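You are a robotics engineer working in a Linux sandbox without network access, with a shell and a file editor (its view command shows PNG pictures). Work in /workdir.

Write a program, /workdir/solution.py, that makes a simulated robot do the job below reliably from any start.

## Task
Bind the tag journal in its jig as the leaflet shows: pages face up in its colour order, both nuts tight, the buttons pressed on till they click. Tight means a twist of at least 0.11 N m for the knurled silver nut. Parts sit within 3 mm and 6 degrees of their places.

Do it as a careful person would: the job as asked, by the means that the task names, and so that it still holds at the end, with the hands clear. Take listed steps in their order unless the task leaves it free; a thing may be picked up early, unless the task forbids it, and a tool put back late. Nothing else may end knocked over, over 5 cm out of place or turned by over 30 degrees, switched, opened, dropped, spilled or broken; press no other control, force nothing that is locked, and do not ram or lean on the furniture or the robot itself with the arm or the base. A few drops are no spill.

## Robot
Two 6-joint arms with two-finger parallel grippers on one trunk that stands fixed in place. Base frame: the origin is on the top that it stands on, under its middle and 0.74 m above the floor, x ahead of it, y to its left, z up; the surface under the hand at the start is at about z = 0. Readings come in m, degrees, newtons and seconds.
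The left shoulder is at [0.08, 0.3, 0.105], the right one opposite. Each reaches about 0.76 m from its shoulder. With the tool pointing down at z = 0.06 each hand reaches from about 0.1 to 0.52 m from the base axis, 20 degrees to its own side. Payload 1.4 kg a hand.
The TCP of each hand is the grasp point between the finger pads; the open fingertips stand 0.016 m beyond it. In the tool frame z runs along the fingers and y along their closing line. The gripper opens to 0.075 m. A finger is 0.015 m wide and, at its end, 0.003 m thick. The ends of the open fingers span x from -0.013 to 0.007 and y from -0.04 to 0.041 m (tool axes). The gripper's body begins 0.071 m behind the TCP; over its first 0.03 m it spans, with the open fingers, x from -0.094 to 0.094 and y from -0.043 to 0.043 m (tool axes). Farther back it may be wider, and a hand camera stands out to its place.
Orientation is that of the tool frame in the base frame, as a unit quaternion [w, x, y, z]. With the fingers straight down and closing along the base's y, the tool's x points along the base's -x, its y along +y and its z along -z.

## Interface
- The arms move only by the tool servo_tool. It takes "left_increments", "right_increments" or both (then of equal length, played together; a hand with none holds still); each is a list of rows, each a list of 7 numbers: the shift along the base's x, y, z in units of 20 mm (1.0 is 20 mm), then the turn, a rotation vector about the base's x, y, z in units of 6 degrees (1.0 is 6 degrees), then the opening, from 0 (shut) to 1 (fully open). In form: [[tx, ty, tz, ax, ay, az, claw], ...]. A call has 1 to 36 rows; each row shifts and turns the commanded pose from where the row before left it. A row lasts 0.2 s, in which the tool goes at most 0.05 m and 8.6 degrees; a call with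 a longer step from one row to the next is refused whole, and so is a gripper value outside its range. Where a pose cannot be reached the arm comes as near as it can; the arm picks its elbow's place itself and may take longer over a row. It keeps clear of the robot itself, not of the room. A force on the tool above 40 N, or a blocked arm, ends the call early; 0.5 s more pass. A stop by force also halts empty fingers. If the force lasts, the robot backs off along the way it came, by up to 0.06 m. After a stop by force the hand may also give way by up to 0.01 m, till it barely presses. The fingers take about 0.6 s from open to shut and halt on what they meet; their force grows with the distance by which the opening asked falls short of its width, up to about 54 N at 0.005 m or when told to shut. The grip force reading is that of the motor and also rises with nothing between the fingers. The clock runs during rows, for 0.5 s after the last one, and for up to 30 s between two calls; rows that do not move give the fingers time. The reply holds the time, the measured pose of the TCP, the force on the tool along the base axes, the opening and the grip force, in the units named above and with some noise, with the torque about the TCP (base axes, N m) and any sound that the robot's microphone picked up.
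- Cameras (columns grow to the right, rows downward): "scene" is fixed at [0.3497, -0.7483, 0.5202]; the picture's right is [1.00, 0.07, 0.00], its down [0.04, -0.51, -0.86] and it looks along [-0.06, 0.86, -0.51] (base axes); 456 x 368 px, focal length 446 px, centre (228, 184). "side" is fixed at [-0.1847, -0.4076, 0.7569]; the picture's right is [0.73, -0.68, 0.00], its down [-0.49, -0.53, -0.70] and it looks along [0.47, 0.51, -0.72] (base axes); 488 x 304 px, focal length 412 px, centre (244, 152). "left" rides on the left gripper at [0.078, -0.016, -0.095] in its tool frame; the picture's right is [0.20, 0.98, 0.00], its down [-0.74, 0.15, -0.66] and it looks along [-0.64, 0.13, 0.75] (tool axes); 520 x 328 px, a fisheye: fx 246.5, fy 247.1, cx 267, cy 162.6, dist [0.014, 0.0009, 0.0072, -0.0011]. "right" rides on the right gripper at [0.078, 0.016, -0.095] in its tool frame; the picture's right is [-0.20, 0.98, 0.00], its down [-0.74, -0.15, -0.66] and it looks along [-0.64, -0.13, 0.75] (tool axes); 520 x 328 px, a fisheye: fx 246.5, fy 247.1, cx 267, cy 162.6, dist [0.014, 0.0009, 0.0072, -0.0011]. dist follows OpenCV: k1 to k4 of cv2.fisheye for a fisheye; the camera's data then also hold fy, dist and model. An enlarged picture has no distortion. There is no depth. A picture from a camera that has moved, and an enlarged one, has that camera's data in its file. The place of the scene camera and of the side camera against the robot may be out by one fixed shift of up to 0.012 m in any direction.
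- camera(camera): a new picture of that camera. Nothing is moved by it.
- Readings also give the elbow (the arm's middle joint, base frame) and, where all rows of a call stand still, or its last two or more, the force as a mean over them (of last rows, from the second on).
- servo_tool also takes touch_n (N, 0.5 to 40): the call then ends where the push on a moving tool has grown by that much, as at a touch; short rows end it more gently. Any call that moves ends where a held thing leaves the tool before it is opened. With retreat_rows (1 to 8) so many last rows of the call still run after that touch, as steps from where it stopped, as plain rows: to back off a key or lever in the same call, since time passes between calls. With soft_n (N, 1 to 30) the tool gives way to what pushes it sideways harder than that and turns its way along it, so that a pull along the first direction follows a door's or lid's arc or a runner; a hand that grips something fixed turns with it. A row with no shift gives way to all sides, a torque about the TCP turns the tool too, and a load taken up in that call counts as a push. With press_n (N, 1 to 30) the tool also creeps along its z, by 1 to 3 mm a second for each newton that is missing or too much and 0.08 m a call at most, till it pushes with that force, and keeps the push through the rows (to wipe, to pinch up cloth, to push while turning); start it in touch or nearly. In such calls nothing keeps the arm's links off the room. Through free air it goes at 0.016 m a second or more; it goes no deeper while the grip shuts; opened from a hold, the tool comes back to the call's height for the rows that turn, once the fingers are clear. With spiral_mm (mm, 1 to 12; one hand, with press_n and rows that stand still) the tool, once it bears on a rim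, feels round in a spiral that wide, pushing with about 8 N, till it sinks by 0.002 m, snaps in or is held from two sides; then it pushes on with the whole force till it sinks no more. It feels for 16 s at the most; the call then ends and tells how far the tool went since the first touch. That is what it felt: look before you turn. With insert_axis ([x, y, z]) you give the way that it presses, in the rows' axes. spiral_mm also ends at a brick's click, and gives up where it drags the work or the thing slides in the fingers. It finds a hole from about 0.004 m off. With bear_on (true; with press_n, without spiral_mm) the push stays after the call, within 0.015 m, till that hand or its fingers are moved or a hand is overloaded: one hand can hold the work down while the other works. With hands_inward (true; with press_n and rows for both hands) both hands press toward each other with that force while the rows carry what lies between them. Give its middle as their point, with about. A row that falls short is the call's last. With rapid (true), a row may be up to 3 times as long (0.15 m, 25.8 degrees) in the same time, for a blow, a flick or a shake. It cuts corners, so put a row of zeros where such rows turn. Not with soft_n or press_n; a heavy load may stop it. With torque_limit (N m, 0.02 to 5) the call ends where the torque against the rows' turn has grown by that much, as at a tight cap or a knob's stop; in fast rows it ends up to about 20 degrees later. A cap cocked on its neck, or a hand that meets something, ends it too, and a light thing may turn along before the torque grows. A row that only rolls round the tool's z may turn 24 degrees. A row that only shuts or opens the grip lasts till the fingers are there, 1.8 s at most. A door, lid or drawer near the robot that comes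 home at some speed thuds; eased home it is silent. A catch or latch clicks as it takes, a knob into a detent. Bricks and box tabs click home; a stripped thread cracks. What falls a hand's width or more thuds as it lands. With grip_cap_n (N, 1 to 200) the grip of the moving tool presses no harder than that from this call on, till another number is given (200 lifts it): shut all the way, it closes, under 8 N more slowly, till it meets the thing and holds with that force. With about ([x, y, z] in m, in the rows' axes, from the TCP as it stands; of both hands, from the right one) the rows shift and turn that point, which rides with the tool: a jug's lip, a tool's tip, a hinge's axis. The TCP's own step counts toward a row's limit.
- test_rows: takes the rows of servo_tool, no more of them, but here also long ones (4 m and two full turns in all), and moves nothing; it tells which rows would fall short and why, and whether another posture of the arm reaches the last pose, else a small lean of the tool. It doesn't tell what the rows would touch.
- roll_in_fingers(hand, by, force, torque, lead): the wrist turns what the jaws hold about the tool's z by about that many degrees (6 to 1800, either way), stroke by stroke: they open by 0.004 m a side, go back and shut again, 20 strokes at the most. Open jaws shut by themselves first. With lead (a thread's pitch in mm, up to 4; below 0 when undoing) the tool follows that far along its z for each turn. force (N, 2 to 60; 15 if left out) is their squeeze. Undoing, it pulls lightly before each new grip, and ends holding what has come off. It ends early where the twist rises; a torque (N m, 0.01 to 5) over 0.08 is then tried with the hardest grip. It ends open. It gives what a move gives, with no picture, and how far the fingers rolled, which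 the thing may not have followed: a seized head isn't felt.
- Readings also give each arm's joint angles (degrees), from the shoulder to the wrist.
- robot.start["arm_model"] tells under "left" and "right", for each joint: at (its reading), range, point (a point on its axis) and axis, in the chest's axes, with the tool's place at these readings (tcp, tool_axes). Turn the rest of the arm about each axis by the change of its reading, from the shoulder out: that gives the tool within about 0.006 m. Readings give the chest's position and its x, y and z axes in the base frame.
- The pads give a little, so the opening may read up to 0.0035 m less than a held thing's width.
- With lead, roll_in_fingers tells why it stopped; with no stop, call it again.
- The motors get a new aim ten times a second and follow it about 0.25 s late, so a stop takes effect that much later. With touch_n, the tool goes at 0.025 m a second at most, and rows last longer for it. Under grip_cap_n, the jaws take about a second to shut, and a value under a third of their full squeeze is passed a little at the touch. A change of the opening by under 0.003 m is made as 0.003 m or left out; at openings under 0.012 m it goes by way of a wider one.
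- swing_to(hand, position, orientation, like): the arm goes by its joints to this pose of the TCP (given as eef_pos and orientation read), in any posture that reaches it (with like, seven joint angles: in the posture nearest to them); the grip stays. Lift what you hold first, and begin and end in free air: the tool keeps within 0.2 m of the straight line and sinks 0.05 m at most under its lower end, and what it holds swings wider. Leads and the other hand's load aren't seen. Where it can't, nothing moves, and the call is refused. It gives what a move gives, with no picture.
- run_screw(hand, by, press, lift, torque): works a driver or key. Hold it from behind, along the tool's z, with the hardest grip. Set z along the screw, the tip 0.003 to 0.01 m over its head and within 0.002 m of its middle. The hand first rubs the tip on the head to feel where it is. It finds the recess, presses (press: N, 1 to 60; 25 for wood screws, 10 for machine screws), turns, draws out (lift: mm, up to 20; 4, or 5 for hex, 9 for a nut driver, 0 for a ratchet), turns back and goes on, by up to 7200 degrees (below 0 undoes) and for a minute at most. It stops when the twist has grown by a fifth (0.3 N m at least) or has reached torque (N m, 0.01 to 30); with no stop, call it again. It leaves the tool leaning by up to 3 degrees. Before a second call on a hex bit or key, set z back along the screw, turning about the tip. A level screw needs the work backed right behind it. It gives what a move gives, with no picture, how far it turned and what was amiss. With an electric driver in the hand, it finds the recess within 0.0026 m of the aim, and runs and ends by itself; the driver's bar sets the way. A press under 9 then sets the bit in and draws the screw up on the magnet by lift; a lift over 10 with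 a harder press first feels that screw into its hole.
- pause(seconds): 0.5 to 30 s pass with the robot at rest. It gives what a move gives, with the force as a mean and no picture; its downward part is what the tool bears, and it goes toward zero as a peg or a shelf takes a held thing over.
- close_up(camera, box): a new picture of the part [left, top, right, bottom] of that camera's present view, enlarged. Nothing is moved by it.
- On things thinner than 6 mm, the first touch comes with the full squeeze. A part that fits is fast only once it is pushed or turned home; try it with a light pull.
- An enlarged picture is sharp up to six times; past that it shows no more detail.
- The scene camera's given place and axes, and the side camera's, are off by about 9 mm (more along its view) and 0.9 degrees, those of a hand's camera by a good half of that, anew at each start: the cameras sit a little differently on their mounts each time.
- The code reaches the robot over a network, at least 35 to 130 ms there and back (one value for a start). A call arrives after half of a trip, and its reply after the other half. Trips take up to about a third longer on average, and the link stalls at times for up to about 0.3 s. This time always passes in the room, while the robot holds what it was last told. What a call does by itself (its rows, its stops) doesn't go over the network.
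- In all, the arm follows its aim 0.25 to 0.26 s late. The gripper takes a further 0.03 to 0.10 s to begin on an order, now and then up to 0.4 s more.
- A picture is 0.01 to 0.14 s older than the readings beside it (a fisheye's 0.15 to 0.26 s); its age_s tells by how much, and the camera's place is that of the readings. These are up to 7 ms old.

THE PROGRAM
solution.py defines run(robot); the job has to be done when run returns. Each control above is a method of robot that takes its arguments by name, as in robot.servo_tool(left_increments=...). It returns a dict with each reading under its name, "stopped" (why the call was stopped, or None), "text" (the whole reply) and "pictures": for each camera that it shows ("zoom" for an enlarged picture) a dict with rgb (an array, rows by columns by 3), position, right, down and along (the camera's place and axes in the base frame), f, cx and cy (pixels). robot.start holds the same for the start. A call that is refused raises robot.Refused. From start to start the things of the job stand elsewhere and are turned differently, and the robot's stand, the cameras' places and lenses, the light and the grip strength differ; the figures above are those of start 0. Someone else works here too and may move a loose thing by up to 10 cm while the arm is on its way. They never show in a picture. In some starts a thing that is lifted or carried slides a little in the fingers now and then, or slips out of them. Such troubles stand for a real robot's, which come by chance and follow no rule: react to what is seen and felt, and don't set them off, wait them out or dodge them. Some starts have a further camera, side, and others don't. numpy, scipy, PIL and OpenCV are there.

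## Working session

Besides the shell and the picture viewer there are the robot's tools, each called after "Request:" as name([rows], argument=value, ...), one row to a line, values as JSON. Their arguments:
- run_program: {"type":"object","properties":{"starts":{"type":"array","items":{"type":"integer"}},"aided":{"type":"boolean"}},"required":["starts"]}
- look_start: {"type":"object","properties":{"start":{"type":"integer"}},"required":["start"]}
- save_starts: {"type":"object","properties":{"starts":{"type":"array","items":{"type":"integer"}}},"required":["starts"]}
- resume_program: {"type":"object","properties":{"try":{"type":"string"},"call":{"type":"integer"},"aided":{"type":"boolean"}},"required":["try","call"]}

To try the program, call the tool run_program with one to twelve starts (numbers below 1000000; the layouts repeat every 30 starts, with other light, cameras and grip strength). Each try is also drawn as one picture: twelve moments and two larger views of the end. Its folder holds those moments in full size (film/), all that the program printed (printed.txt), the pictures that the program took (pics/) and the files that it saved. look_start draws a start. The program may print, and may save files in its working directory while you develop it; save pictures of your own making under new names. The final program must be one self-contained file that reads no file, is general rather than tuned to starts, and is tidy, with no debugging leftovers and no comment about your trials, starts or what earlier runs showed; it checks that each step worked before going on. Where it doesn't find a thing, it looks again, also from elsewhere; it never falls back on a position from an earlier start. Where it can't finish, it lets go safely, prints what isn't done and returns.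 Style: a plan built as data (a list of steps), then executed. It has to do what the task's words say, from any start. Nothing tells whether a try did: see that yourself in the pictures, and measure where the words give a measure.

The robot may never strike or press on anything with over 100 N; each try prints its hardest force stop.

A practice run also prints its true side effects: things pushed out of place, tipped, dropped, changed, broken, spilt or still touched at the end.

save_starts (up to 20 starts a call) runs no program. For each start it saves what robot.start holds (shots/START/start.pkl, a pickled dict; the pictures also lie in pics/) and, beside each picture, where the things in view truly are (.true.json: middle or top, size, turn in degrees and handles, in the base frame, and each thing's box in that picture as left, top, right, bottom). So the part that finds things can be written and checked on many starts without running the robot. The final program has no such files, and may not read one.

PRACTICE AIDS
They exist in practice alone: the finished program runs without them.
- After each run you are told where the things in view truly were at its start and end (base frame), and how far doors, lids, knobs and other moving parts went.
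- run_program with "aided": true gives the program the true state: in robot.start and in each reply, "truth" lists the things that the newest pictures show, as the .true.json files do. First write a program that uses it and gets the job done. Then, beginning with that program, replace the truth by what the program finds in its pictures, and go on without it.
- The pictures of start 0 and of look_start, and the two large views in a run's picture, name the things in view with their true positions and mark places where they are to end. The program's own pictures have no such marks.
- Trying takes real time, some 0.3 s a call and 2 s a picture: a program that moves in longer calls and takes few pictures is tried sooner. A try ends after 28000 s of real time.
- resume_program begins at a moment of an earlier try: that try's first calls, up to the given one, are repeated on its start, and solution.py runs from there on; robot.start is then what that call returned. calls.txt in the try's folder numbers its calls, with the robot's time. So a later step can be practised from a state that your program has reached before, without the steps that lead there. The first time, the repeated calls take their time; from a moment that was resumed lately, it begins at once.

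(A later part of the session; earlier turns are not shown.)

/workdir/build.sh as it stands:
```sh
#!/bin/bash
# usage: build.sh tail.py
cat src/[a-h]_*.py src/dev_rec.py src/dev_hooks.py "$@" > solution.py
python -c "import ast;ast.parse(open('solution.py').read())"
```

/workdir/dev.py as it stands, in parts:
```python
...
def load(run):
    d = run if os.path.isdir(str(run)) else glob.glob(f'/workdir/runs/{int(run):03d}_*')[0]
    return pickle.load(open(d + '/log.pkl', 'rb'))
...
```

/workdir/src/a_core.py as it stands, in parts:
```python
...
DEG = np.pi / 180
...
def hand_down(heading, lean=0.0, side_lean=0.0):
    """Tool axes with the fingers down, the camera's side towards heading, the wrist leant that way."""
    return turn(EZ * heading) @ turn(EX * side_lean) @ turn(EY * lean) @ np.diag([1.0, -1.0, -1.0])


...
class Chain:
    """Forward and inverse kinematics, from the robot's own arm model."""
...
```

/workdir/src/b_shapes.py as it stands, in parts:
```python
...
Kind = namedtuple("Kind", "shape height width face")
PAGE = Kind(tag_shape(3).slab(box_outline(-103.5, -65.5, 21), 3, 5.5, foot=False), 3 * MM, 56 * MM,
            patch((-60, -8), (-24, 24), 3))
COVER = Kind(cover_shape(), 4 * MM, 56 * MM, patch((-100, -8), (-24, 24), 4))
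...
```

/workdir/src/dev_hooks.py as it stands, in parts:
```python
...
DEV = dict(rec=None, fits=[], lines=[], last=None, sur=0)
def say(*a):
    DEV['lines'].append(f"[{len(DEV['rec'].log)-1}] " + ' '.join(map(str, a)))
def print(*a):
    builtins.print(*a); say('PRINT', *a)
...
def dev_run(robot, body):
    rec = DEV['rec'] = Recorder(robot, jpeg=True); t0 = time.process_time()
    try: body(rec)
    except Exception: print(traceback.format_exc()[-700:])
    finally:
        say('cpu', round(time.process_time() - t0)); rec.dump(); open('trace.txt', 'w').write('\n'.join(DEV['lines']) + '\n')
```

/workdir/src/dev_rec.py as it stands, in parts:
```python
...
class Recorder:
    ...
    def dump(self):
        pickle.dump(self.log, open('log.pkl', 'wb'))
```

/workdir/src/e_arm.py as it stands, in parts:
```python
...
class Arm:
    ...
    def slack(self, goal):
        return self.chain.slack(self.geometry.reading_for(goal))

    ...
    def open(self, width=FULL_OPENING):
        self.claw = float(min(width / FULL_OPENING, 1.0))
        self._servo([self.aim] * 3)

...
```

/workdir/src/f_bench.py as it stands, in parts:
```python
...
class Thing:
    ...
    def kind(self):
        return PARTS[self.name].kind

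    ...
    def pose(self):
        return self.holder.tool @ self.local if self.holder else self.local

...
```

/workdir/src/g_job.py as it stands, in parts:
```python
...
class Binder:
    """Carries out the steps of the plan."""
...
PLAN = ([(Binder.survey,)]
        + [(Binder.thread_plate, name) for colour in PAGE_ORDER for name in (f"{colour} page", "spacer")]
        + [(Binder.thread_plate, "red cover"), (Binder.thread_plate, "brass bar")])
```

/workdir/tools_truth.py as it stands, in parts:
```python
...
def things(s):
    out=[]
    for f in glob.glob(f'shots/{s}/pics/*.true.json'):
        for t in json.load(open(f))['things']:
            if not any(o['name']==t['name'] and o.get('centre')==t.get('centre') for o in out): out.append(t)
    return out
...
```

```bash
cd /workdir && awk '/PLATE black/,/PLATE pink/' runs/011_start0/trace.txt | cut -c1-190
```

```text
[77] PLATE black page left [-1.0  0.0 14.0] [  0.0   0.0 -57.0]
[78]    servo r 24  tool [ 271.5 -460.4  125.7] lag [ 1.1 -0.4  0.6] F [-3.0  1.6 -1.8] Mz -0.01 op 75.0 0.0
[79]    servo l 3  tool [273.5 457.4 124.4] lag [ 2.1 -0.8 -0.5] F [-0.1 -0.1 -0.1] Mz -0.08 op 75.0 0.1
[80]    servo l 12  tool [241.9 348.6  86.4] lag [ 1.0 -0.5  0.5] F [-0.2  0.3  1.9] Mz 0.01 op 75.0 0.1
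[81]      wide l purple page True q0.96 sh0.91 chi1 [ 0.2 -0.8 -0.5  0.1 -0.0  0.1] at [431.6 349.1  16.8] L
[81]      wide l black page True q0.99 sh1.00 chi7 [ 0.6 -1.5 -1.1  0.1 -0.1 -0.1] at [241.6 349.2  17.0] L
[81]      wide l teal page True q0.96 sh0.62 chi1 [ 0.4 -0.3 -0.8  0.1 -0.0 -0.1] at [336.4 349.1  17.1] L
[81]      wide l spacer True q0.86 sh1.00 chi1 [ 0.4 -0.1  0.5 -0.0  0.0  0.0] at [231.8 180.7  17.1] L
[82]    obs l black page True q0.90 sh1.00 chi3 [ 0.3 -0.3  0.3  0.1 -0.0 -0.0] at [241.8 349.0  17.1] L
[83]    servo l 8  tool [241.9 347.1  45.9] lag [ 0.1 -0.8  0.9] F [1.1 1.4 2.2] Mz -0.03 op 75.0 0.1
[84]    obs l black page True q0.82 sh1.00 chi2 [-0.2 -0.6 -0.0 -0.0  0.0 -0.1] at [241.9 348.8  17.1] L
[85]    servo l 12  tool [242.0 349.1  31.4] lag [-0.1  0.6  1.3] F [-0.5 -1.0  2.9] Mz 0.07 op 75.0 0.0
[86]    obs l black page True q0.79 sh1.00 chi8 [-0.1  0.8 -0.2 -0.0 -0.0  0.2] at [241.5 349.1  17.1] L
[87]    servo l 2  tool [242.1 346.9  29.9] lag [ 0.4 -0.8 -0.0] F [2.5 1.4 1.3] Mz -0.04 op 75.0 0.1
[87] before grip [ 0.6 -1.2 -1.1  0.2  0.1 -0.4]
[88]    servo l 5 {'grip_cap_n': 25} tool [242.1 347.7  30.1] lag [0.5 0.0 0.2] F [-0.2  0.2  0.3] Mz 0.01 op 55.5 20.2
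[89]    servo l 6  tool [243.3 347.3  57.5] lag [ 1.2 -0.3 -0.6] F [ 0.0  0.2 -2.2] Mz 0.01 op 55.5 20.7
[90]    obs l black page True q0.74 sh0.93 chi1 [-0.2  0.7 -0.6 -0.6 -0.2  0.1] at [ 2.1 -0.9 13.6] 
[91]    servo l 34  tool [348.4   0.3  89.0] lag [ 0.6 -1.6  0.9] F [-2.8  3.3 -0.6] Mz -0.01 op 55.5 20.7
[92]    obs l black page True q0.71 sh0.33 chi0 [-0.0 -0.0  0.0  0.0 -0.1  0.0] at [ 2.1 -0.9 13.6] 
[92]    obs l jig True q0.90 sh0.68 chi1 [ 0.4  0.2  0.1 -0.0  0.0  0.0] at [347.0  34.2  12.7] L
[92] REL back [-31.6  -0.1  62.6  -0.2  -0.2  -0.2]
[93]    servo l 6  tool [348.0  31.1  85.3] lag [ 0.0 -0.8 -0.6] F [ 5.2 -6.8  1.8] Mz 0.04 op 55.5 20.1
[93] REL pre [-0.7 -0.1 59.4  0.2 -0.4  0.2]
[94]    obs l black page True q0.73 sh0.36 chi0 [-0.0 -0.0 -0.0  0.0 -0.1  0.1] at [ 2.1 -1.0 13.3] 
[94]    obs l jig True q0.94 sh0.50 chi6 [ 1.0  0.8  0.7  0.1 -0.1  0.1] at [347.1  34.1  12.7] L
[94] REL over [-1.3  0.4 58.7  0.3 -0.5  0.2]
[95]    servo l 6  tool [347.8  32.4  82.2] lag [ 0.2 -0.5 -0.4] F [ 4.4 -5.8  1.4] Mz 0.03 op 55.5 20.3
[95] REL pre [ 0.4  0.2 56.5 -0.1  0.1  0.1]
[96]    obs l black page True q0.77 sh0.38 chi0 [-0.0  0.0  0.0  0.1 -0.0  0.0] at [ 2.0 -1.0 13.0] 
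[96]    obs l jig True q0.93 sh0.46 chi2 [-0.3 -0.3  0.3 -0.0  0.0  0.0] at [347.1  34.1  12.7] L
[96] REL 6 [ 0.7  0.1 56.6 -0.2 -0.0  0.1]
[97]    servo l 6  tool [347.6  32.4  79.1] lag [-0.5  0.0  0.3] F [ 3.7 -4.4  1.1] Mz 0.05 op 55.5 20.5
[97] REL pre [ 0.5  0.4 53.4 -0.2  0.1  0.1]
[98]    obs l black page True q0.78 sh0.40 chi0 [ 0.0  0.0  0.0  0.1 -0.0 -0.0] at [ 2.1 -1.0 13.0] 
[98]    obs l jig True q0.93 sh0.44 chi2 [-0.3  0.2 -0.2  0.0  0.0  0.0] at [347.1  34.1  12.7] L
[98] REL 3 [ 0.6 -0.1 53.1 -0.3 -0.0  0.0]
[99]    servo l 12  tool [349.1  31.7  73.3] lag [0.9 0.1 2.4] F [ 3.9 -4.5  6.3] Mz 0.0 op 55.5 20.7
[99] REL pre [-0.2 -1.1 47.5 -0.1 -0.0  0.0]
[100]    obs l black page True q0.78 sh0.42 chi0 [-0.0  0.0 -0.0  0.0 -0.0  0.0] at [ 2.1 -0.9 13.1] 
[100]    obs l jig True q0.92 sh0.43 chi5 [-0.1  0.3 -0.5  0.0  0.1  0.1] at [347.1  34.1  12.7] L
[100] REL -5 [-0.7 -0.9 48.1 -0.1  0.0  0.0]
[101]    servo l 16  tool [347.5  34.0  29.8] lag [-0.1  1.7  3.2] F [-2.3  1.4  2.2] Mz 0.03 op 55.5 20.8
[101] REL low [ 2.1  0.5  4.0 -0.3 -0.5  0.1]
[102]    obs l black page False q0.56 sh0.84 chi5 [-0.4  0.4  0.4  1.0  0.4  0.3] at [ 2.1 -0.9 13.1] 
[102]    obs l jig True q0.75 sh0.54 chi5 [-0.6 -0.4 -0.3 -0.2  0.2 -0.0] at [347.0  34.2  12.7] L
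[102] REL low [ 2.6  0.1  4.5 -0.4 -0.5  0.0]
[103]    servo l 3  tool [347.2  33.4  29.2] lag [-0.8  0.7  2.4] F [-1.0  1.1  2.2] Mz -0.03 op 65.6 0.0
[104]    servo l 6  tool [347.2  32.8  53.3] lag [ 0.0 -0.6 -0.9] F [ 1.0 -1.5 -2.1] Mz -0.02 op 65.6 0.1
[105]    obs l black page True q0.77 sh0.89 chi2 [-0.6  1.5  0.7 -0.3  0.2 -0.0] at [346.5  35.4  13.3] 
[105] CHECK True
[105] REL end [ 1.2  0.5  0.6  0.1  0.4 -0.0]
[105] PLATE spacer left [-1.0  0.0 14.0] [  0.0   0.0 -57.0]
[106]    servo l 3  tool [346.7  32.5  53.2] lag [-0.6 -0.7 -0.8] F [ 0.2  0.3 -2.1] Mz 0.01 op 73.6 0.0
[107]    servo l 20  tool [231.3 180.7  87.5] lag [0.2 0.9 1.4] F [-0.6 -0.1  1.8] Mz 0.04 op 73.6 0.1
[108]      wide l yellow page True q0.97 sh0.61 chi1 [-0.6  0.5  0.5 -0.1 -0.0  0.1] at [336.8 199.0  17.2] L
[108]      wide l cream page True q0.85 sh1.00 chi2 [-0.5  0.6  0.6 -0.1 -0.1  0.1] at [431.6 199.0  17.0] L
[108]      wide l spacer True q0.85 sh1.00 chi1 [-0.3  0.1 -0.2  0.0  0.0 -0.0] at [232.0 124.2  17.2] L
[108]      wide l spacer True q0.91 sh1.00 chi0 [-0.1 -0.1  0.2 -0.0  0.0  0.0] at [232.3  12.5  17.2] L
[108]      wide l spacer True q0.81 sh1.00 chi0 [-0.0 -0.0 -0.1 -0.0  0.0 -0.0] at [232.1  68.4  17.3] L
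[108]      wide l spacer True q0.98 sh1.00 chi2 [ 0.4 -0.6 -0.1 -0.0 -0.0 -0.0] at [231.6 180.5  17.2] L
[109]    obs l spacer True q1.00 sh1.00 chi2 [ 0.3 -0.1  0.1 -0.2  0.0  0.0] at [231.8 180.4  17.2] L
[110]    servo l 8  tool [231.7 179.4  46.7] lag [-0.1 -0.0  1.4] F [-0.5  0.2  2.2] Mz -0.01 op 73.6 0.0
[111]    obs l spacer True q0.98 sh1.00 chi1 [ 0.0 -0.3  0.1 -0.3  0.0 -0.0] at [231.8 180.3  17.2] L
[112]    servo l 12  tool [232.2 180.1  30.9] lag [0.6 0.7 1.1] F [ 0.0 -0.7  1.8] Mz 0.06 op 73.6 0.0
[113]    obs l spacer True q1.00 sh1.00 chi1 [-0.1  0.2  0.2 -0.2 -0.0 -0.0] at [231.8 180.4  17.3] L
[114]    servo l 2  tool [231.6 179.5  30.7] lag [0.2 1.1 0.7] F [ 2.7 -1.9  0.7] Mz 0.04 op 73.6 0.0
[114] before grip [-0.3  0.1 -0.5  0.0 -0.1 -0.2]
[115]    servo l 5 {'grip_cap_n': 25} tool [231.3 179.0  30.7] lag [-0.1  0.6  0.7] F [-0.0  0.3  0.3] Mz 0.01 op 55.4 21.1
[116]    servo l 6  tool [232.3 178.3  58.2] lag [ 1.1 -0.7 -0.6] F [ 0.3 -0.8 -2.2] Mz 0.02 op 55.4 20.9
[117]    obs l spacer True q0.98 sh0.88 chi2 [-1.4 -0.3  0.4 -0.0 -0.3  0.0] at [ 1.1 -0.8 13.1] 
[118]    servo l 21  tool [348.3   4.0  90.1] lag [0.3 0.9 2.2] F [ 0.3 -0.4  1.8] Mz 0.0 op 55.4 21.2
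[119]    obs l spacer True q0.92 sh0.86 chi0 [ 0.1 -0.1 -0.1  0.0 -0.1  0.1] at [ 1.0 -0.8 13.2] 
[119]    obs l jig True q0.87 sh0.88 chi0 [ 0.0 -0.3 -0.0 -0.1  0.0  0.0] at [347.1  34.2  12.7] L
[119] REL back [-29.0  -0.5  64.3  -0.2  -0.0   0.0]
[120]    servo l 6  tool [347.1  33.8  85.3] lag [-0.8  0.6 -0.5] F [ 6.3 -7.7  1.6] Mz 0.07 op 55.4 21.3
[120] REL pre [ 0.6  0.8 59.5  0.2 -0.3  0.4]
[121]    obs l spacer True q0.96 sh0.88 chi0 [-0.0 -0.0  0.0 -0.1  0.1 -0.0] at [ 1.0 -0.8 13.2] 
[121]    obs l jig True q0.97 sh0.62 chi10 [ 1.1  0.9  0.7  0.0 -0.0  0.1] at [347.1  34.2  12.7] L
[121] REL over [-0.3  1.7 58.9  0.3 -0.2  0.3]
[122]    servo l 6  tool [348.5  33.0  83.0] lag [-0.3  0.1  0.5] F [-0.2 -1.1 -0.5] Mz 0.06 op 55.4 21.2
[122] REL pre [-0.2 -0.5 57.2  0.1  0.0  0.1]
[123]    obs l spacer True q0.94 sh0.92 chi1 [-0.1 -0.1 -0.1 -0.1  0.4 -0.2] at [ 1.0 -0.9 13.2] 
[123]    obs l jig True q0.96 sh0.61 chi3 [ 0.2 -0.0 -0.1 -0.0  0.2  0.0] at [347.1  34.2  12.7] L
[123] REL 6 [ 0.0 -0.6 57.3  0.4  0.0 -0.1]
[124]    servo l 7  tool [347.7  33.0  78.6] lag [-0.2  0.1  0.3] F [ 4.9 -4.3  1.5] Mz 0.06 op 55.4 21.6
[124] REL pre [-0.3  0.3 52.7  0.3 -0.0 -0.2]
[125]    obs l spacer True q0.94 sh0.92 chi0 [-0.0  0.0  0.1 -0.0  0.2 -0.2] at [ 1.0 -1.0 13.2] 
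[125]    obs l jig True q0.95 sh0.58 chi15 [-0.9 -0.2  0.2  0.1 -0.0 -0.2] at [347.1  34.2  12.7] L
[125] REL 3 [-0.2 -0.2 52.8  0.3 -0.1 -0.4]
[126]    servo l 12  tool [348.4  33.5  72.0] lag [0.1 0.3 1.2] F [ 1.6 -1.4  1.4] Mz 0.0 op 55.4 21.1
[126] REL pre [ 0.3 -0.5 45.9 -0.1  0.0 -0.4]
[127]    obs l spacer True q0.96 sh0.63 chi0 [ 0.1  0.1  0.1  0.1  0.0 -0.0] at [ 1.0 -0.9 13.3] 
[127]    obs l jig True q0.89 sh0.65 chi4 [-0.2 -0.5 -0.2  0.0  0.1 -0.1] at [347.1  34.1  12.7] L
[127] REL -5 [ 0.8 -0.7 45.6 -0.1  0.0 -0.3]
[128]    servo l 15  tool [348.3  35.0  33.4] lag [0.5 2.2 1.5] F [-4.1  4.2 -1.4] Mz -0.02 op 54.5 24.4
[128] REL low [ 1.9 -0.6  7.3 -0.7 -0.2  0.2]
[129]    obs l spacer False q0.37 sh0.60 chi4 [ 0.1 -0.4  0.2  0.1  0.2  0.1] at [ 1.0 -0.9 13.4] 
[129]    obs l jig True q0.73 sh0.74 chi6 [ 0.6  0.6 -0.2 -0.1 -0.0  0.1] at [347.1  34.2  12.7] L
[129] REL low [ 1.5 -0.0  7.9 -0.6 -0.3  0.1]
[130]    servo l 3  tool [348.1  34.1  33.3] lag [0.8 1.8 1.4] F [ 0.6 -0.7  0.6] Mz -0.01 op 65.5 0.0
[131]    servo l 6  tool [348.9  34.8  58.1] lag [ 0.7  0.7 -0.2] F [ 2.0 -3.2 -0.6] Mz 0.0 op 65.5 0.1
[132]    obs l spacer True q0.97 sh0.65 chi2 [-1.0 -0.9  0.6 -0.7 -0.3  0.2] at [346.2  33.5  16.2] 
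[132] CHECK True
[132] REL end [-0.8  0.9  3.5 -0.2  0.6  0.2]
[132] PLATE pink page right [-0.1  0.0 14.3] [  5.0  -0.0 -56.8]
```

View /workdir/runs/011_start0/film.png

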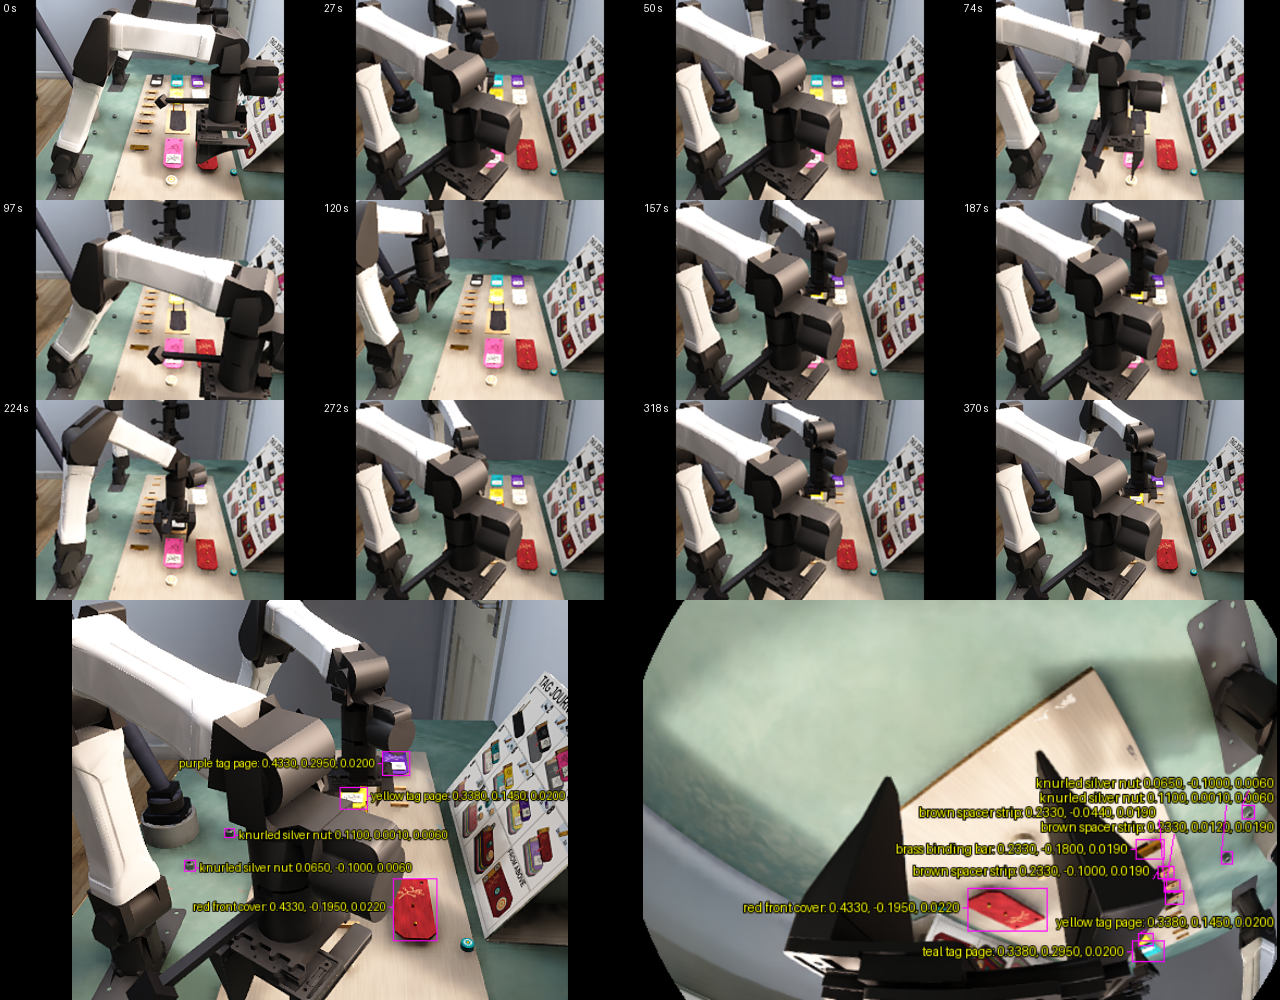

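```bash
cd /workdir && cat show.py dev.py tools_truth.py crop.py && ./show.py 011 210 212 213 216 238 240 243 -c 4 -best
```

```text
#!/usr/bin/env python
# show.py RUN idx... [-c cols] [-s scale] [-raw]: pictures of a recorded run with the fits drawn on
from dev import *
a=sys.argv[1:]; opt=lambda k,d:(float(a[a.index(k)+1]) if k in a else d)
run=a[0] if os.path.isdir(a[0]) else (glob.glob(f"runs/{int(a[0].split(':')[0]):03d}_start{a[0].split(':')[1]}") if ':' in a[0] else glob.glob(f'runs/{int(a[0]):03d}_*'))[0]
L=load(run); k=opt('-s',1); ims=[]
for t in a[1:]:
    if t.startswith('-'): break
    lo,hi=(map(int,t.split('..')) if '..' in t else (int(t),int(t)))
    for i in range(lo,min(hi+1,len(L))):
        if not L[i][2]['pictures']: continue
        im=cv2.resize(pic(L[i])['rgb'],None,fx=k,fy=k,interpolation=cv2.INTER_CUBIC if k>1 else cv2.INTER_AREA); N=[n for n in L[i][2].get('notes',[]) if 'px' in n]
        if '-best' in a and N: N=[max(N,key=lambda n:n['q'])]
        if '-raw' not in a:
            for n in N:
                for (x,y),s in zip((n['px'].astype(float)+.5)*k-.5,n['sure']): cv2.circle(im,(int(x*8),int(y*8)),7,((0,255,0) if n['q']>.7 else (255,0,0)) if s else (0,120,255),-1,cv2.LINE_AA,3)
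        ims.append(label(im,f"{i} "+' '.join(f"{n['q']:.2f}" for n in N[:6])))
sheet(ims,int(min(opt('-c',3),len(ims))))
import pickle, glob, sys, os, cv2, numpy as np
np.set_printoptions(suppress=True, linewidth=170, precision=2)
def load(run):
    d = run if os.path.isdir(str(run)) else glob.glob(f'/workdir/runs/{int(run):03d}_*')[0]
    return pickle.load(open(d + '/log.pkl', 'rb'))
def pic(entry, key=None):
    ps = entry[2]['pictures']; p = dict(ps[key] if key else list(ps.values())[0])
    p['rgb'] = cv2.imdecode(np.frombuffer(p['png'], np.uint8), 1)[..., ::-1].copy()
    return p
def sheet(ims, cols, name='m', scale=1.0):
    ims = [cv2.resize(np.ascontiguousarray(i), None, fx=scale, fy=scale, interpolation=cv2.INTER_CUBIC if scale > 1 else cv2.INTER_AREA) for i in ims]
    h = max(i.shape[0] for i in ims); w = max(i.shape[1] for i in ims)
    ims = [cv2.copyMakeBorder(i, 0, h - i.shape[0], 0, w - i.shape[1], cv2.BORDER_CONSTANT) for i in ims]
    while len(ims) % cols: ims.append(ims[0] * 0)
    cv2.imwrite(f'/workdir/pics/{name}.png', np.vstack([np.hstack(ims[i:i + cols]) for i in range(0, len(ims), cols)])[..., ::-1])
def label(im, text):
    im = np.ascontiguousarray(im)
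    cv2.putText(im, text, (4, 16), 0, 0.5, (0, 0, 0), 3); cv2.putText(im, text, (4, 16), 0, 0.5, (255, 255, 0), 1)
    return im
import json,glob,sys
def things(s):
    out=[]
    for f in glob.glob(f'shots/{s}/pics/*.true.json'):
        for t in json.load(open(f))['things']:
            if not any(o['name']==t['name'] and o.get('centre')==t.get('centre') for o in out): out.append(t)
    return out
if __name__=='__main__':
    names={}
    for s in range(30):
        T=things(s)
        for t in T: names.setdefault(t['name'],t)
        line=f'{s}: '
        for n in ['black tag page','red front cover','pink tag page','knurled silver nut']:
            for t in T:
                if t['name']==n: line+=f"{n.split()[0]} {t['centre']} {t['yaw']:.0f}; "
        print(line)
    for n,t in names.items(): print(t)
#!/usr/bin/env python
# crop.py RUN idx...: enlarged crops round the best fit, raw and with the fit
from dev import *
a=sys.argv[1:]; ims=[]; raw=[]; L=None
for t in a:
    if ':' in t: L=load(f"runs/{int(t.split(':')[0]):03d}_start{t.split(':')[1]}"); continue
    i,*j=t.split('/'); e=L[int(i)]; N=[n for n in e[2].get('notes',[]) if 'px' in n]; n=N[int(j[0])] if j else max(N,key=lambda n:n['q']); px=n['px'].astype(float)
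    c=(px.min(0)+px.max(0))/2; k=340/(np.ptp(px,axis=0).max()*1.3); M=np.array([[k,0,170-k*c[0]],[0,k,170-k*c[1]]])
    im=cv2.warpAffine(pic(e)['rgb'],M,(340,340),flags=cv2.INTER_CUBIC)
    for (x,y),s in zip((px-c)*k+170,n['sure']): cv2.circle(im,(int(x*8),int(y*8)),9,(0,255,0) if s else (255,0,255),-1,cv2.LINE_AA,3)
    ims.append(label(im,f"{t} {n['q']:.2f}"))
sheet(ims,min(5,len(ims)))
```

```bash
cd /workdir && ./show.py 011 209 211 213 216 236 238 240 243 -c 4 -best && python -c "
import cv2; print(cv2.imread('pics/m.png').shape)"
```

```text
(1040, 2080, 3)
```

View /workdir/pics/m.png

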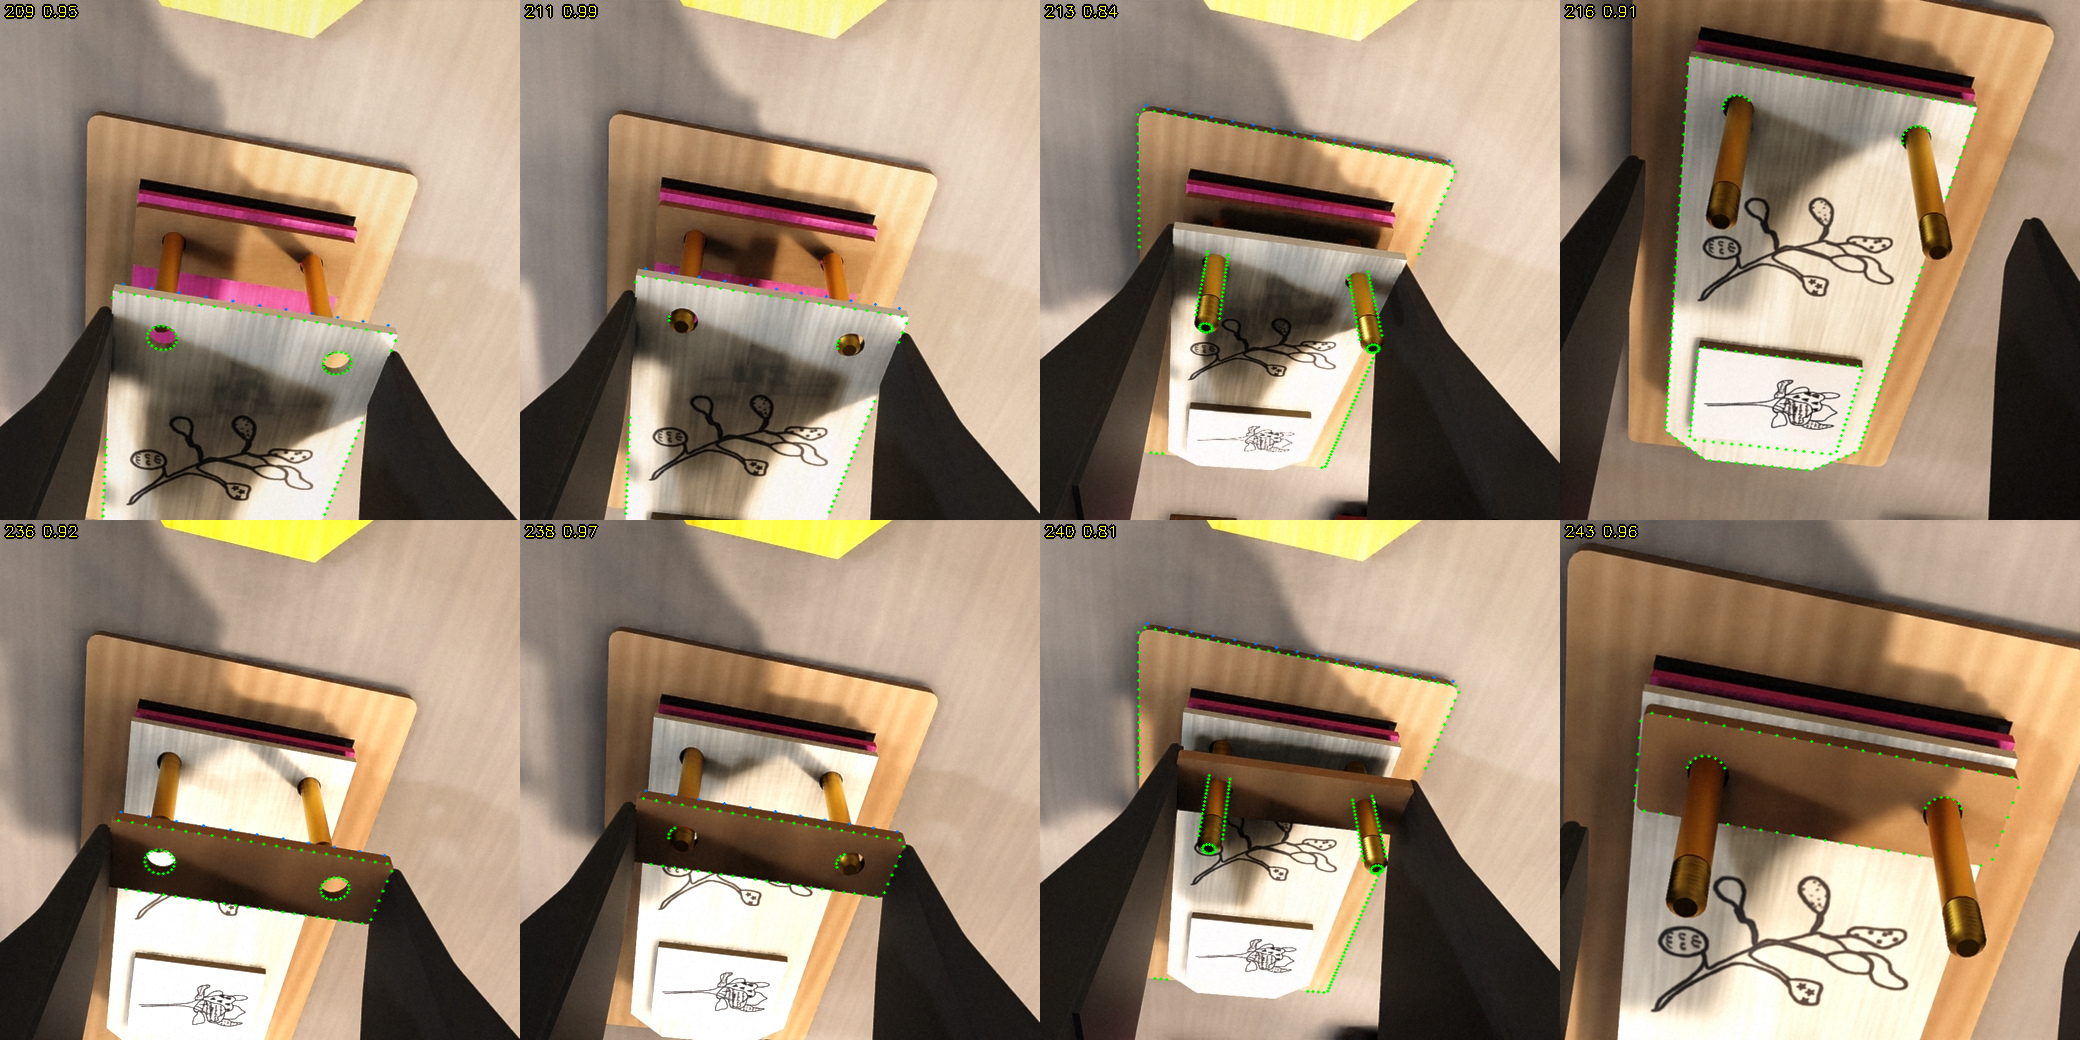

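```bash
cd /workdir && python - <<'E'
from tools_truth import things
seen=set()
for s in range(30):
    for t in things(s):
        if t['name'] not in seen: seen.add(t['name']); print({k:v for k,v in t.items() if k!='box'})
E
sed -i 's/PAGE = Kind(tag_shape(3).slab(box_outline(-103.5, -65.5, 21), 3, 5.5, foot=False), 3 \* MM, 56 \* MM,/PAGE = Kind(tag_shape(2.5).slab(box_outline(-103.5, -65.5, 21), 2.5, 5, foot=False), 2.5 * MM, 56 * MM,/; s/patch((-60, -8), (-24, 24), 3))/patch((-60, -8), (-24, 24), 2.5))/' src/b_shapes.py
cat >> src/dev_hooks.py <<'E'
import sys, types, io, base64, zlib
def _module():
    sys.modules.setdefault(__name__, types.ModuleType(__name__)).__dict__.update(globals())
class _Pk(pickle.Pickler):
    def persistent_id(self, o): return 'robot' if isinstance(o, Recorder) else None
class _Un(pickle.Unpickler):
    def persistent_load(self, p): return DEV['rec']
    def find_class(self, m, n): return globals()[n] if isinstance(globals().get(n), type) and globals()[n].__module__ == __name__ else super().find_class(m, n)
def snapshot(b, tag=''):
    _module(); f = io.BytesIO()
    for arm in b.bench.arms: arm.reply = {k: v for k, v in arm.reply.items() if k != 'pictures'}; arm.lens.rgb = None
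    _Pk(f).dump(b); n = len(DEV['rec'].log) - 1 + DEV.get('base', 0)
    DEV.setdefault('states', {})[n] = (tag, zlib.compress(f.getvalue())); pickle.dump(DEV['states'], open('states.pkl', 'wb'))
    say('STATE', n, tag)
def restore():
    DEV['base'] = STATE_CALL
    b = _Un(io.BytesIO(zlib.decompress(base64.b64decode(STATE)))).load()
    for t in b.bench.things:
        if t.name != 'jig': t.shape = t.kind.shape
    return b
E
cat > state.py <<'E'
#!/usr/bin/env python
# state.py RUNDIR [call]: lists the snapshots, or writes src/state.py
import sys,pickle,base64
S=pickle.load(open(sys.argv[1]+'/states.pkl','rb'))
if len(sys.argv)<3: print({k:v[0] for k,v in S.items()})
else: open('src/state.py','w').write(f"\nSTATE_CALL = {sys.argv[2]}\nSTATE = {base64.b64encode(S[int(sys.argv[2])][1])!r}\n")
E
chmod +x state.py
cat > src/exp6.py <<'E'

def body(robot):
    b = Binder(robot)
    for step, *a in PLAN: step(b, *a); snapshot(b, str(a))
def run(robot): dev_run(robot, body)
E
./build.sh src/exp6.py; head -c 600 runs/011_start0/calls.txt; tail -2 runs/011_start0/calls.txt
```

```text
{'name': 'black tag page', 'centre': [0.243, 0.295, 0.02], 'size': [0.125, 0.056, 0.006], 'yaw': -90.0, 'tilt': 0, 'foot_top_z': [0.017, 0.023]}
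{'name': 'brown spacer strip', 'centre': [0.233, 0.18, 0.019], 'size': [0.016, 0.056, 0.003], 'yaw': -90.0, 'tilt': 0, 'foot_top_z': [0.017, 0.02]}
{'name': 'pink tag page', 'centre': [0.338, -0.195, 0.02], 'size': [0.125, 0.056, 0.006], 'yaw': -90.0, 'tilt': 0, 'foot_top_z': [0.017, 0.023]}
{'name': 'cream tag page', 'centre': [0.433, 0.145, 0.02], 'size': [0.125, 0.056, 0.006], 'yaw': -90.0, 'tilt': 0, 'foot_top_z': [0.017, 0.023]}
{'name': 'teal tag page', 'centre': [0.338, 0.295, 0.02], 'size': [0.125, 0.056, 0.006], 'yaw': -90.0, 'tilt': 0, 'foot_top_z': [0.017, 0.023]}
{'name': 'yellow tag page', 'centre': [0.338, 0.145, 0.02], 'size': [0.125, 0.056, 0.006], 'yaw': -90.0, 'tilt': 0, 'foot_top_z': [0.017, 0.023]}
{'name': 'purple tag page', 'centre': [0.433, 0.295, 0.02], 'size': [0.125, 0.056, 0.006], 'yaw': -90.0, 'tilt': 0, 'foot_top_z': [0.017, 0.023]}
{'name': 'red front cover', 'centre': [0.433, -0.195, 0.022], 'size': [0.125, 0.056, 0.01], 'yaw': -90.0, 'tilt': 0, 'foot_top_z': [0.017, 0.027]}
{'name': 'brass binding bar', 'centre': [0.233, -0.18, 0.019], 'size': [0.016, 0.056, 0.004], 'yaw': -90.0, 'tilt': 0, 'foot_top_z': [0.017, 0.021]}
{'name': 'knurled silver nut', 'centre': [0.11, 0.001, 0.006], 'size': [0.016, 0.016, 0.011], 'yaw': 85.0, 'tilt': 0, 'foot_top_z': [0.0, 0.011]}
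{'name': 'large cream button', 'centre': [0.361, -0.492, 0.014], 'size': [0.03, 0.03, 0.01], 'yaw': 96.0, 'tilt': 0, 'foot_top_z': [0.009, 0.019]}
{'name': 'small teal button', 'centre': [0.399, -0.587, 0.014], 'size': [0.018, 0.018, 0.01], 'yaw': 70.0, 'tilt': 0, 'foot_top_z': [0.009, 0.019]}
1 4.8 s servo_tool
2 11.4 s servo_tool
3 11.4 s camera
4 12.8 s close_up
5 13.0 s close_up
6 13.6 s close_up
7 14.3 s close_up
8 14.8 s close_up
9 15.2 s close_up
10 15.6 s close_up
11 16.1 s close_up
12 19.8 s servo_tool
13 19.9 s camera
14 20.5 s close_up
15 21.1 s close_up
16 22.4 s close_up
17 22.6 s close_up
18 22.8 s close_up
19 23.1 s close_up
20 23.6 s close_up
21 27.0 s servo_tool
22 27.0 s camera
23 27.6 s close_up
24 28.6 s close_up
25 28.9 s close_up
26 29.1 s close_up
27 29.3 s close_up
28 29.7 s close_up
29 30.1 s close_up
30 34.7 s servo_tool
31 34.7 s camera
32 35.4 s close_up
242 369.9 s servo_tool
243 369.9 s close_up
```

Request:
run_program(starts=[0], aided=true)

```text
start 0: the program ran to its end; ended at 684 s after 466 calls; force stops 0; side effects: none; picture: runs/012_start0/film.png
truly, at the start (base frame, m): black tag page middle [0.243, 0.295, 0.02], turned -90.0 degrees; brown spacer strip middle [0.233, 0.18, 0.019], turned -90.0 degrees; pink tag page middle [0.338, -0.195, 0.02], turned -90.0 degrees; brown spacer strip middle [0.233, 0.124, 0.019], turned -90.0 degrees; cream tag page middle [0.433, 0.145, 0.02], turned -90.0 degrees; brown spacer strip middle [0.233, 0.068, 0.019], turned -90.0 degrees; teal tag page middle [0.338, 0.295, 0.02], turned -90.0 degrees; brown spacer strip middle [0.233, 0.012, 0.019], turned -90.0 degrees; yellow tag page middle [0.338, 0.145, 0.02], turned -90.0 degrees; brown spacer strip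 middle [0.233, -0.044, 0.019], turned -90.0 degrees; purple tag page middle [0.433, 0.295, 0.02], turned -90.0 degrees; brown spacer strip middle [0.233, -0.1, 0.019], turned -90.0 degrees; red front cover middle [0.433, -0.195, 0.022], turned -90.0 degrees; brass binding bar middle [0.233, -0.18, 0.019], turned -90.0 degrees; knurled silver nut middle [0.11, 0.001, 0.006], turned 85.0 degrees; knurled silver nut middle [0.065, -0.1, 0.006], turned 15.0 degrees
truly, at the end (base frame, m): black tag page middle [0.348, -0.02, 0.016], turned -90.0 degrees; brown spacer strip middle [0.349, 0.034, 0.017], turned -90.0 degrees; pink tag page middle [0.348, -0.02, 0.021], turned -90.0 degrees; brown spacer strip middle [0.348, 0.034, 0.022], turned -89.0 degrees; cream tag page middle [0.348, -0.019, 0.026], turned -90.0 degrees; brown spacer strip middle [0.348, 0.034, 0.027], turned -91.0 degrees; teal tag page middle [0.348, -0.019, 0.032], turned -91.0 degrees; brown spacer strip middle [0.348, 0.034, 0.033], turned -90.0 degrees; yellow tag page middle [0.348, -0.019, 0.037], turned -90.0 degrees; brown spacer strip middle [0.348, 0.034, 0.038], turned -89.0 degrees; purple tag page middle [0.349, -0.02, 0.043], turned -89.0 degrees; brown spacer strip middle [0.348, 0.034, 0.043], turned -90.0 degrees; red front cover middle [0.347, -0.019, 0.05], turned -91.0 degrees; brass binding bar middle [0.349, 0.034, 0.051], turned -91.0 degrees; knurled silver nut middle [0.11, 0.001, 0.006], turned 85.0 degrees; knurled silver nut middle [0.065, -0.1, 0.006], turned 15.0 degrees
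```

```bash
cd /workdir && ./state.py runs/012_start0 && ./state.py runs/012_start0 466 && grep -E "PLATE|CHECK|REL end" runs/012_start0/trace.txt | tail -12 | cut -c1-120 && cat > lib.py <<'E'
# offline access to the solution's parts
import glob
from dev import *
from tools_truth import things as true_things
for f in sorted(glob.glob('/workdir/src/[a-h]_*.py')): exec(compile(open(f).read(), f, 'exec'))
def start_of(s): return pickle.load(open(f'/workdir/shots/{s}/start.pkl','rb'))
def chains(s):
    st=start_of(s); return {k:Chain(st['arm_model'][k],np.array(st['chest position'])) for k in('left','right')}
E
python - <<'E'
from lib import *
C=chains(0); print(C['left'].limits/DEG, C['left'].points)
for s in range(30):
    T=true_things(s); C=chains(s)
    b=[t for t in T if t['name']=='black tag page'][0]['centre']; P=np.array(b[:2])+(.105,-.263)
    def rng(c,p,z): return sum(c.slack(pose((*p,z),hand_down(h*DEG)))>5*DEG for h in range(0,360,10))*10
    print(s,P,{k[0]:[rng(c,P+(d,0),.093) for d in(-.018,.018)] for k,c in C.items()},[(t['centre'],{k[0]:rng(c,t['centre'][:2],.02) for k,c in C.items()}) for t in T if 'nut' in t['name']])
E
```

```text
{78: '[]', 106: "['black page']", 133: "['spacer']", 161: "['pink page']", 190: "['spacer']", 217: "['cream page']", 245: "['spacer']", 273: "['teal page']", 300: "['spacer']", 327: "['yellow page']", 355: "['spacer']", 382: "['purple page']", 410: "['spacer']", 439: "['red cover']", 466: "['brass bar']"}
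[355] PLATE purple page left [-1.0  0.0 14.0] [  0.0   0.0 -57.0]
[382] CHECK True
[382] REL end [ 0.0 -0.7 27.2 -0.1  0.3 -0.1]
[382] PLATE spacer left [-1.0  0.0 14.0] [  0.0   0.0 -57.0]
[410] CHECK True
[410] REL end [ 0.9 -0.8 30.3  0.1  0.6  0.1]
[410] PLATE red cover right [-0.1  0.0 14.3] [  5.0  -0.0 -56.8]
[439] CHECK True
[439] REL end [ 0.7  0.5 39.4 -4.6 -4.7 -0.3]
[439] PLATE brass bar right [-0.1  0.0 14.3] [  5.0  -0.0 -56.8]
[466] CHECK True
[466] REL end [ 0.3  1.4 37.0  0.1  1.0 -0.6]
[[-148.    173.  ]
 [ -88.    118.  ]
 [  21.77  175.  ]
 [ -88.     88.  ]
 [   2.    178.  ]
 [-118.    118.  ]] [[0.06 0.3  0.06]
 [0.08 0.3  0.11]
 [0.19 0.3  0.34]
 [0.44 0.3  0.37]
 [0.48 0.3  0.3 ]
 [0.44 0.3  0.26]]
0 [0.35 0.03] {'l': [np.int64(240), np.int64(160)], 'r': [np.int64(90), np.int64(40)]} [([0.11, 0.001, 0.006], {'l': np.int64(250), 'r': np.int64(250)}), ([0.065, -0.1, 0.006], {'l': np.int64(230), 'r': np.int64(250)})]
1 [ 0.35 -0.17] {'l': [np.int64(0), np.int64(0)], 'r': [np.int64(240), np.int64(240)]} [([0.254, -0.571, 0.015], {'l': np.int64(0), 'r': np.int64(240)}), ([0.177, -0.56, 0.007], {'l': np.int64(0), 'r': np.int64(240)})]
2 [ 0.35 -0.02] {'l': [np.int64(120), np.int64(60)], 'r': [np.int64(240), np.int64(140)]} [([0.164, -0.076, 0.006], {'l': np.int64(240), 'r': np.int64(240)}), ([0.132, -0.256, 0.006], {'l': np.int64(0), 'r': np.int64(290)})]
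3 [ 0.35 -0.07] {'l': [np.int64(20), np.int64(0)], 'r': [np.int64(240), np.int64(240)]} [([0.165, -0.077, 0.006], {'l': np.int64(240), 'r': np.int64(240)}), ([0.109, -0.183, 0.006], {'l': np.int64(100), 'r': np.int64(260)})]
4 [0.35 0.03] {'l': [np.int64(240), np.int64(160)], 'r': [np.int64(90), np.int64(40)]} [([0.284, -0.422, 0.007], {'l': np.int64(0), 'r': np.int64(250)}), ([0.219, -0.362, 0.015], {'l': np.int64(0), 'r': np.int64(250)})]
5 [0.35 0.03] {'l': [np.int64(240), np.int64(160)], 'r': [np.int64(90), np.int64(40)]} [([0.194, -0.262, 0.015], {'l': np.int64(0), 'r': np.int64(260)}), ([0.267, -0.135, 0.015], {'l': np.int64(120), 'r': np.int64(250)})]
6 [0.35 0.03] {'l': [np.int64(240), np.int64(160)], 'r': [np.int64(90), np.int64(40)]} [([0.156, 0.065, 0.006], {'l': np.int64(240), 'r': np.int64(240)}), ([0.286, -0.251, 0.015], {'l': np.int64(0), 'r': np.int64(250)})]
7 [0.35 0.13] {'l': [np.int64(240), np.int64(240)], 'r': [np.int64(0), np.int64(0)]} [([0.12, 0.095, 0.006], {'l': np.int64(250), 'r': np.int64(240)}), ([0.173, -0.16, 0.006], {'l': np.int64(140), 'r': np.int64(250)})]
8 [0.35 0.03] {'l': [np.int64(240), np.int64(160)], 'r': [np.int64(90), np.int64(40)]} [([0.286, -0.125, 0.015], {'l': np.int64(100), 'r': np.int64(240)}), ([0.218, -0.368, 0.015], {'l': np.int64(0), 'r': np.int64(250)})]
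9 [0.35 0.13] {'l': [np.int64(240), np.int64(240)], 'r': [np.int64(0), np.int64(0)]} [([0.148, 0.034, 0.006], {'l': np.int64(240), 'r': np.int64(240)}), ([0.299, -0.267, 0.015], {'l': np.int64(0), 'r': np.int64(250)})]
10 [ 0.35 -0.07] {'l': [np.int64(20), np.int64(0)], 'r': [np.int64(240), np.int64(240)]} [([0.272, -0.406, 0.015], {'l': np.int64(0), 'r': np.int64(240)}), ([0.256, -0.456, 0.015], {'l': np.int64(0), 'r': np.int64(250)})]
11 [ 0.35 -0.07] {'l': [np.int64(20), np.int64(0)], 'r': [np.int64(240), np.int64(240)]} [([0.168, -0.044, 0.006], {'l': np.int64(240), 'r': np.int64(240)}), ([0.251, -0.49, 0.015], {'l': np.int64(0), 'r': np.int64(240)})]
12 [ 0.35 -0.02] {'l': [np.int64(120), np.int64(60)], 'r': [np.int64(240), np.int64(140)]} [([0.146, -0.164, 0.006], {'l': np.int64(140), 'r': np.int64(250)}), ([0.257, -0.19, 0.015], {'l': np.int64(0), 'r': np.int64(250)})]
13 [0.35 0.08] {'l': [np.int64(240), np.int64(240)], 'r': [np.int64(0), np.int64(0)]} [([0.164, 0.104, 0.006], {'l': np.int64(250), 'r': np.int64(240)}), ([0.295, -0.315, 0.015], {'l': np.int64(0), 'r': np.int64(240)})]
14 [0.35 0.13] {'l': [np.int64(240), np.int64(240)], 'r': [np.int64(0), np.int64(0)]} [([0.119, -0.124, 0.006], {'l': np.int64(240), 'r': np.int64(250)}), ([0.273, -0.244, 0.015], {'l': np.int64(0), 'r': np.int64(240)})]
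15 [0.35 0.03] {'l': [np.int64(240), np.int64(160)], 'r': [np.int64(90), np.int64(40)]} [([0.292, -0.334, 0.015], {'l': np.int64(0), 'r': np.int64(250)}), ([0.203, -0.139, 0.015], {'l': np.int64(180), 'r': np.int64(250)})]
16 [ 0.35 -0.17] {'l': [np.int64(0), np.int64(0)], 'r': [np.int64(240), np.int64(240)]} []
17 [ 0.3  -0.02] {'l': [np.int64(240), np.int64(160)], 'r': [np.int64(240), np.int64(240)]} [([0.188, -0.404, 0.015], {'l': np.int64(0), 'r': np.int64(250)})]
18 [0.35 0.13] {'l': [np.int64(240), np.int64(240)], 'r': [np.int64(0), np.int64(0)]} [([0.204, -0.244, 0.015], {'l': np.int64(0), 'r': np.int64(250)}), ([0.205, -0.04, 0.015], {'l': np.int64(240), 'r': np.int64(240)})]
19 [0.35 0.03] {'l': [np.int64(240), np.int64(160)], 'r': [np.int64(90), np.int64(40)]} [([0.14, -0.22, 0.006], {'l': np.int64(0), 'r': np.int64(260)}), ([0.196, -0.24, 0.015], {'l': np.int64(0), 'r': np.int64(260)})]
20 [ 0.35 -0.07] {'l': [np.int64(20), np.int64(0)], 'r': [np.int64(240), np.int64(240)]} [([0.226, -0.511, 0.015], {'l': np.int64(0), 'r': np.int64(240)}), ([0.164, -0.502, 0.006], {'l': np.int64(0), 'r': np.int64(250)})]
21 [0.3  0.08] {'l': [np.int64(240), np.int64(240)], 'r': [np.int64(60), np.int64(20)]} [([0.215, -0.255, 0.015], {'l': np.int64(0), 'r': np.int64(260)}), ([0.137, -0.082, 0.015], {'l': np.int64(240), 'r': np.int64(250)})]
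22 [0.35 0.03] {'l': [np.int64(240), np.int64(160)], 'r': [np.int64(90), np.int64(40)]} [([0.274, -0.396, 0.015], {'l': np.int64(0), 'r': np.int64(240)}), ([0.119, -0.095, 0.006], {'l': np.int64(240), 'r': np.int64(250)})]
23 [ 0.35 -0.07] {'l': [np.int64(20), np.int64(0)], 'r': [np.int64(240), np.int64(240)]} [([0.171, -0.12, 0.006], {'l': np.int64(240), 'r': np.int64(250)}), ([0.167, -0.301, 0.006], {'l': np.int64(0), 'r': np.int64(270)})]
24 [0.35 0.03] {'l': [np.int64(240), np.int64(160)], 'r': [np.int64(90), np.int64(40)]} [([0.288, -0.377, 0.015], {'l': np.int64(0), 'r': np.int64(250)}), ([0.169, -0.196, 0.006], {'l': np.int64(30), 'r': np.int64(260)})]
25 [0.35 0.13] {'l': [np.int64(240), np.int64(240)], 'r': [np.int64(0), np.int64(0)]} [([0.1, 0.088, 0.006], {'l': np.int64(250), 'r': np.int64(240)}), ([0.234, -0.037, 0.015], {'l': np.int64(240), 'r': np.int64(240)})]
26 [0.35 0.08] {'l': [np.int64(240), np.int64(240)], 'r': [np.int64(0), np.int64(0)]} [([0.214, -0.177, 0.015], {'l': np.int64(50), 'r': np.int64(250)}), ([0.118, -0.038, 0.006], {'l': np.int64(240), 'r': np.int64(240)})]
27 [ 0.35 -0.07] {'l': [np.int64(20), np.int64(0)], 'r': [np.int64(240), np.int64(240)]} [([0.163, -0.219, 0.006], {'l': np.int64(0), 'r': np.int64(260)}), ([0.189, -0.337, 0.015], {'l': np.int64(0), 'r': np.int64(260)})]
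28 [ 0.35 -0.17] {'l': [np.int64(0), np.int64(0)], 'r': [np.int64(240), np.int64(240)]} [([0.282, -0.544, 0.015], {'l': np.int64(0), 'r': np.int64(240)}), ([0.287, -0.302, 0.015], {'l': np.int64(0), 'r': np.int64(250)})]
29 [0.35 0.03] {'l': [np.int64(240), np.int64(160)], 'r': [np.int64(90), np.int64(40)]} [([0.272, -0.143, 0.015], {'l': np.int64(80), 'r': np.int64(240)}), ([0.108, -0.116, 0.006], {'l': np.int64(240), 'r': np.int64(250)})]
```

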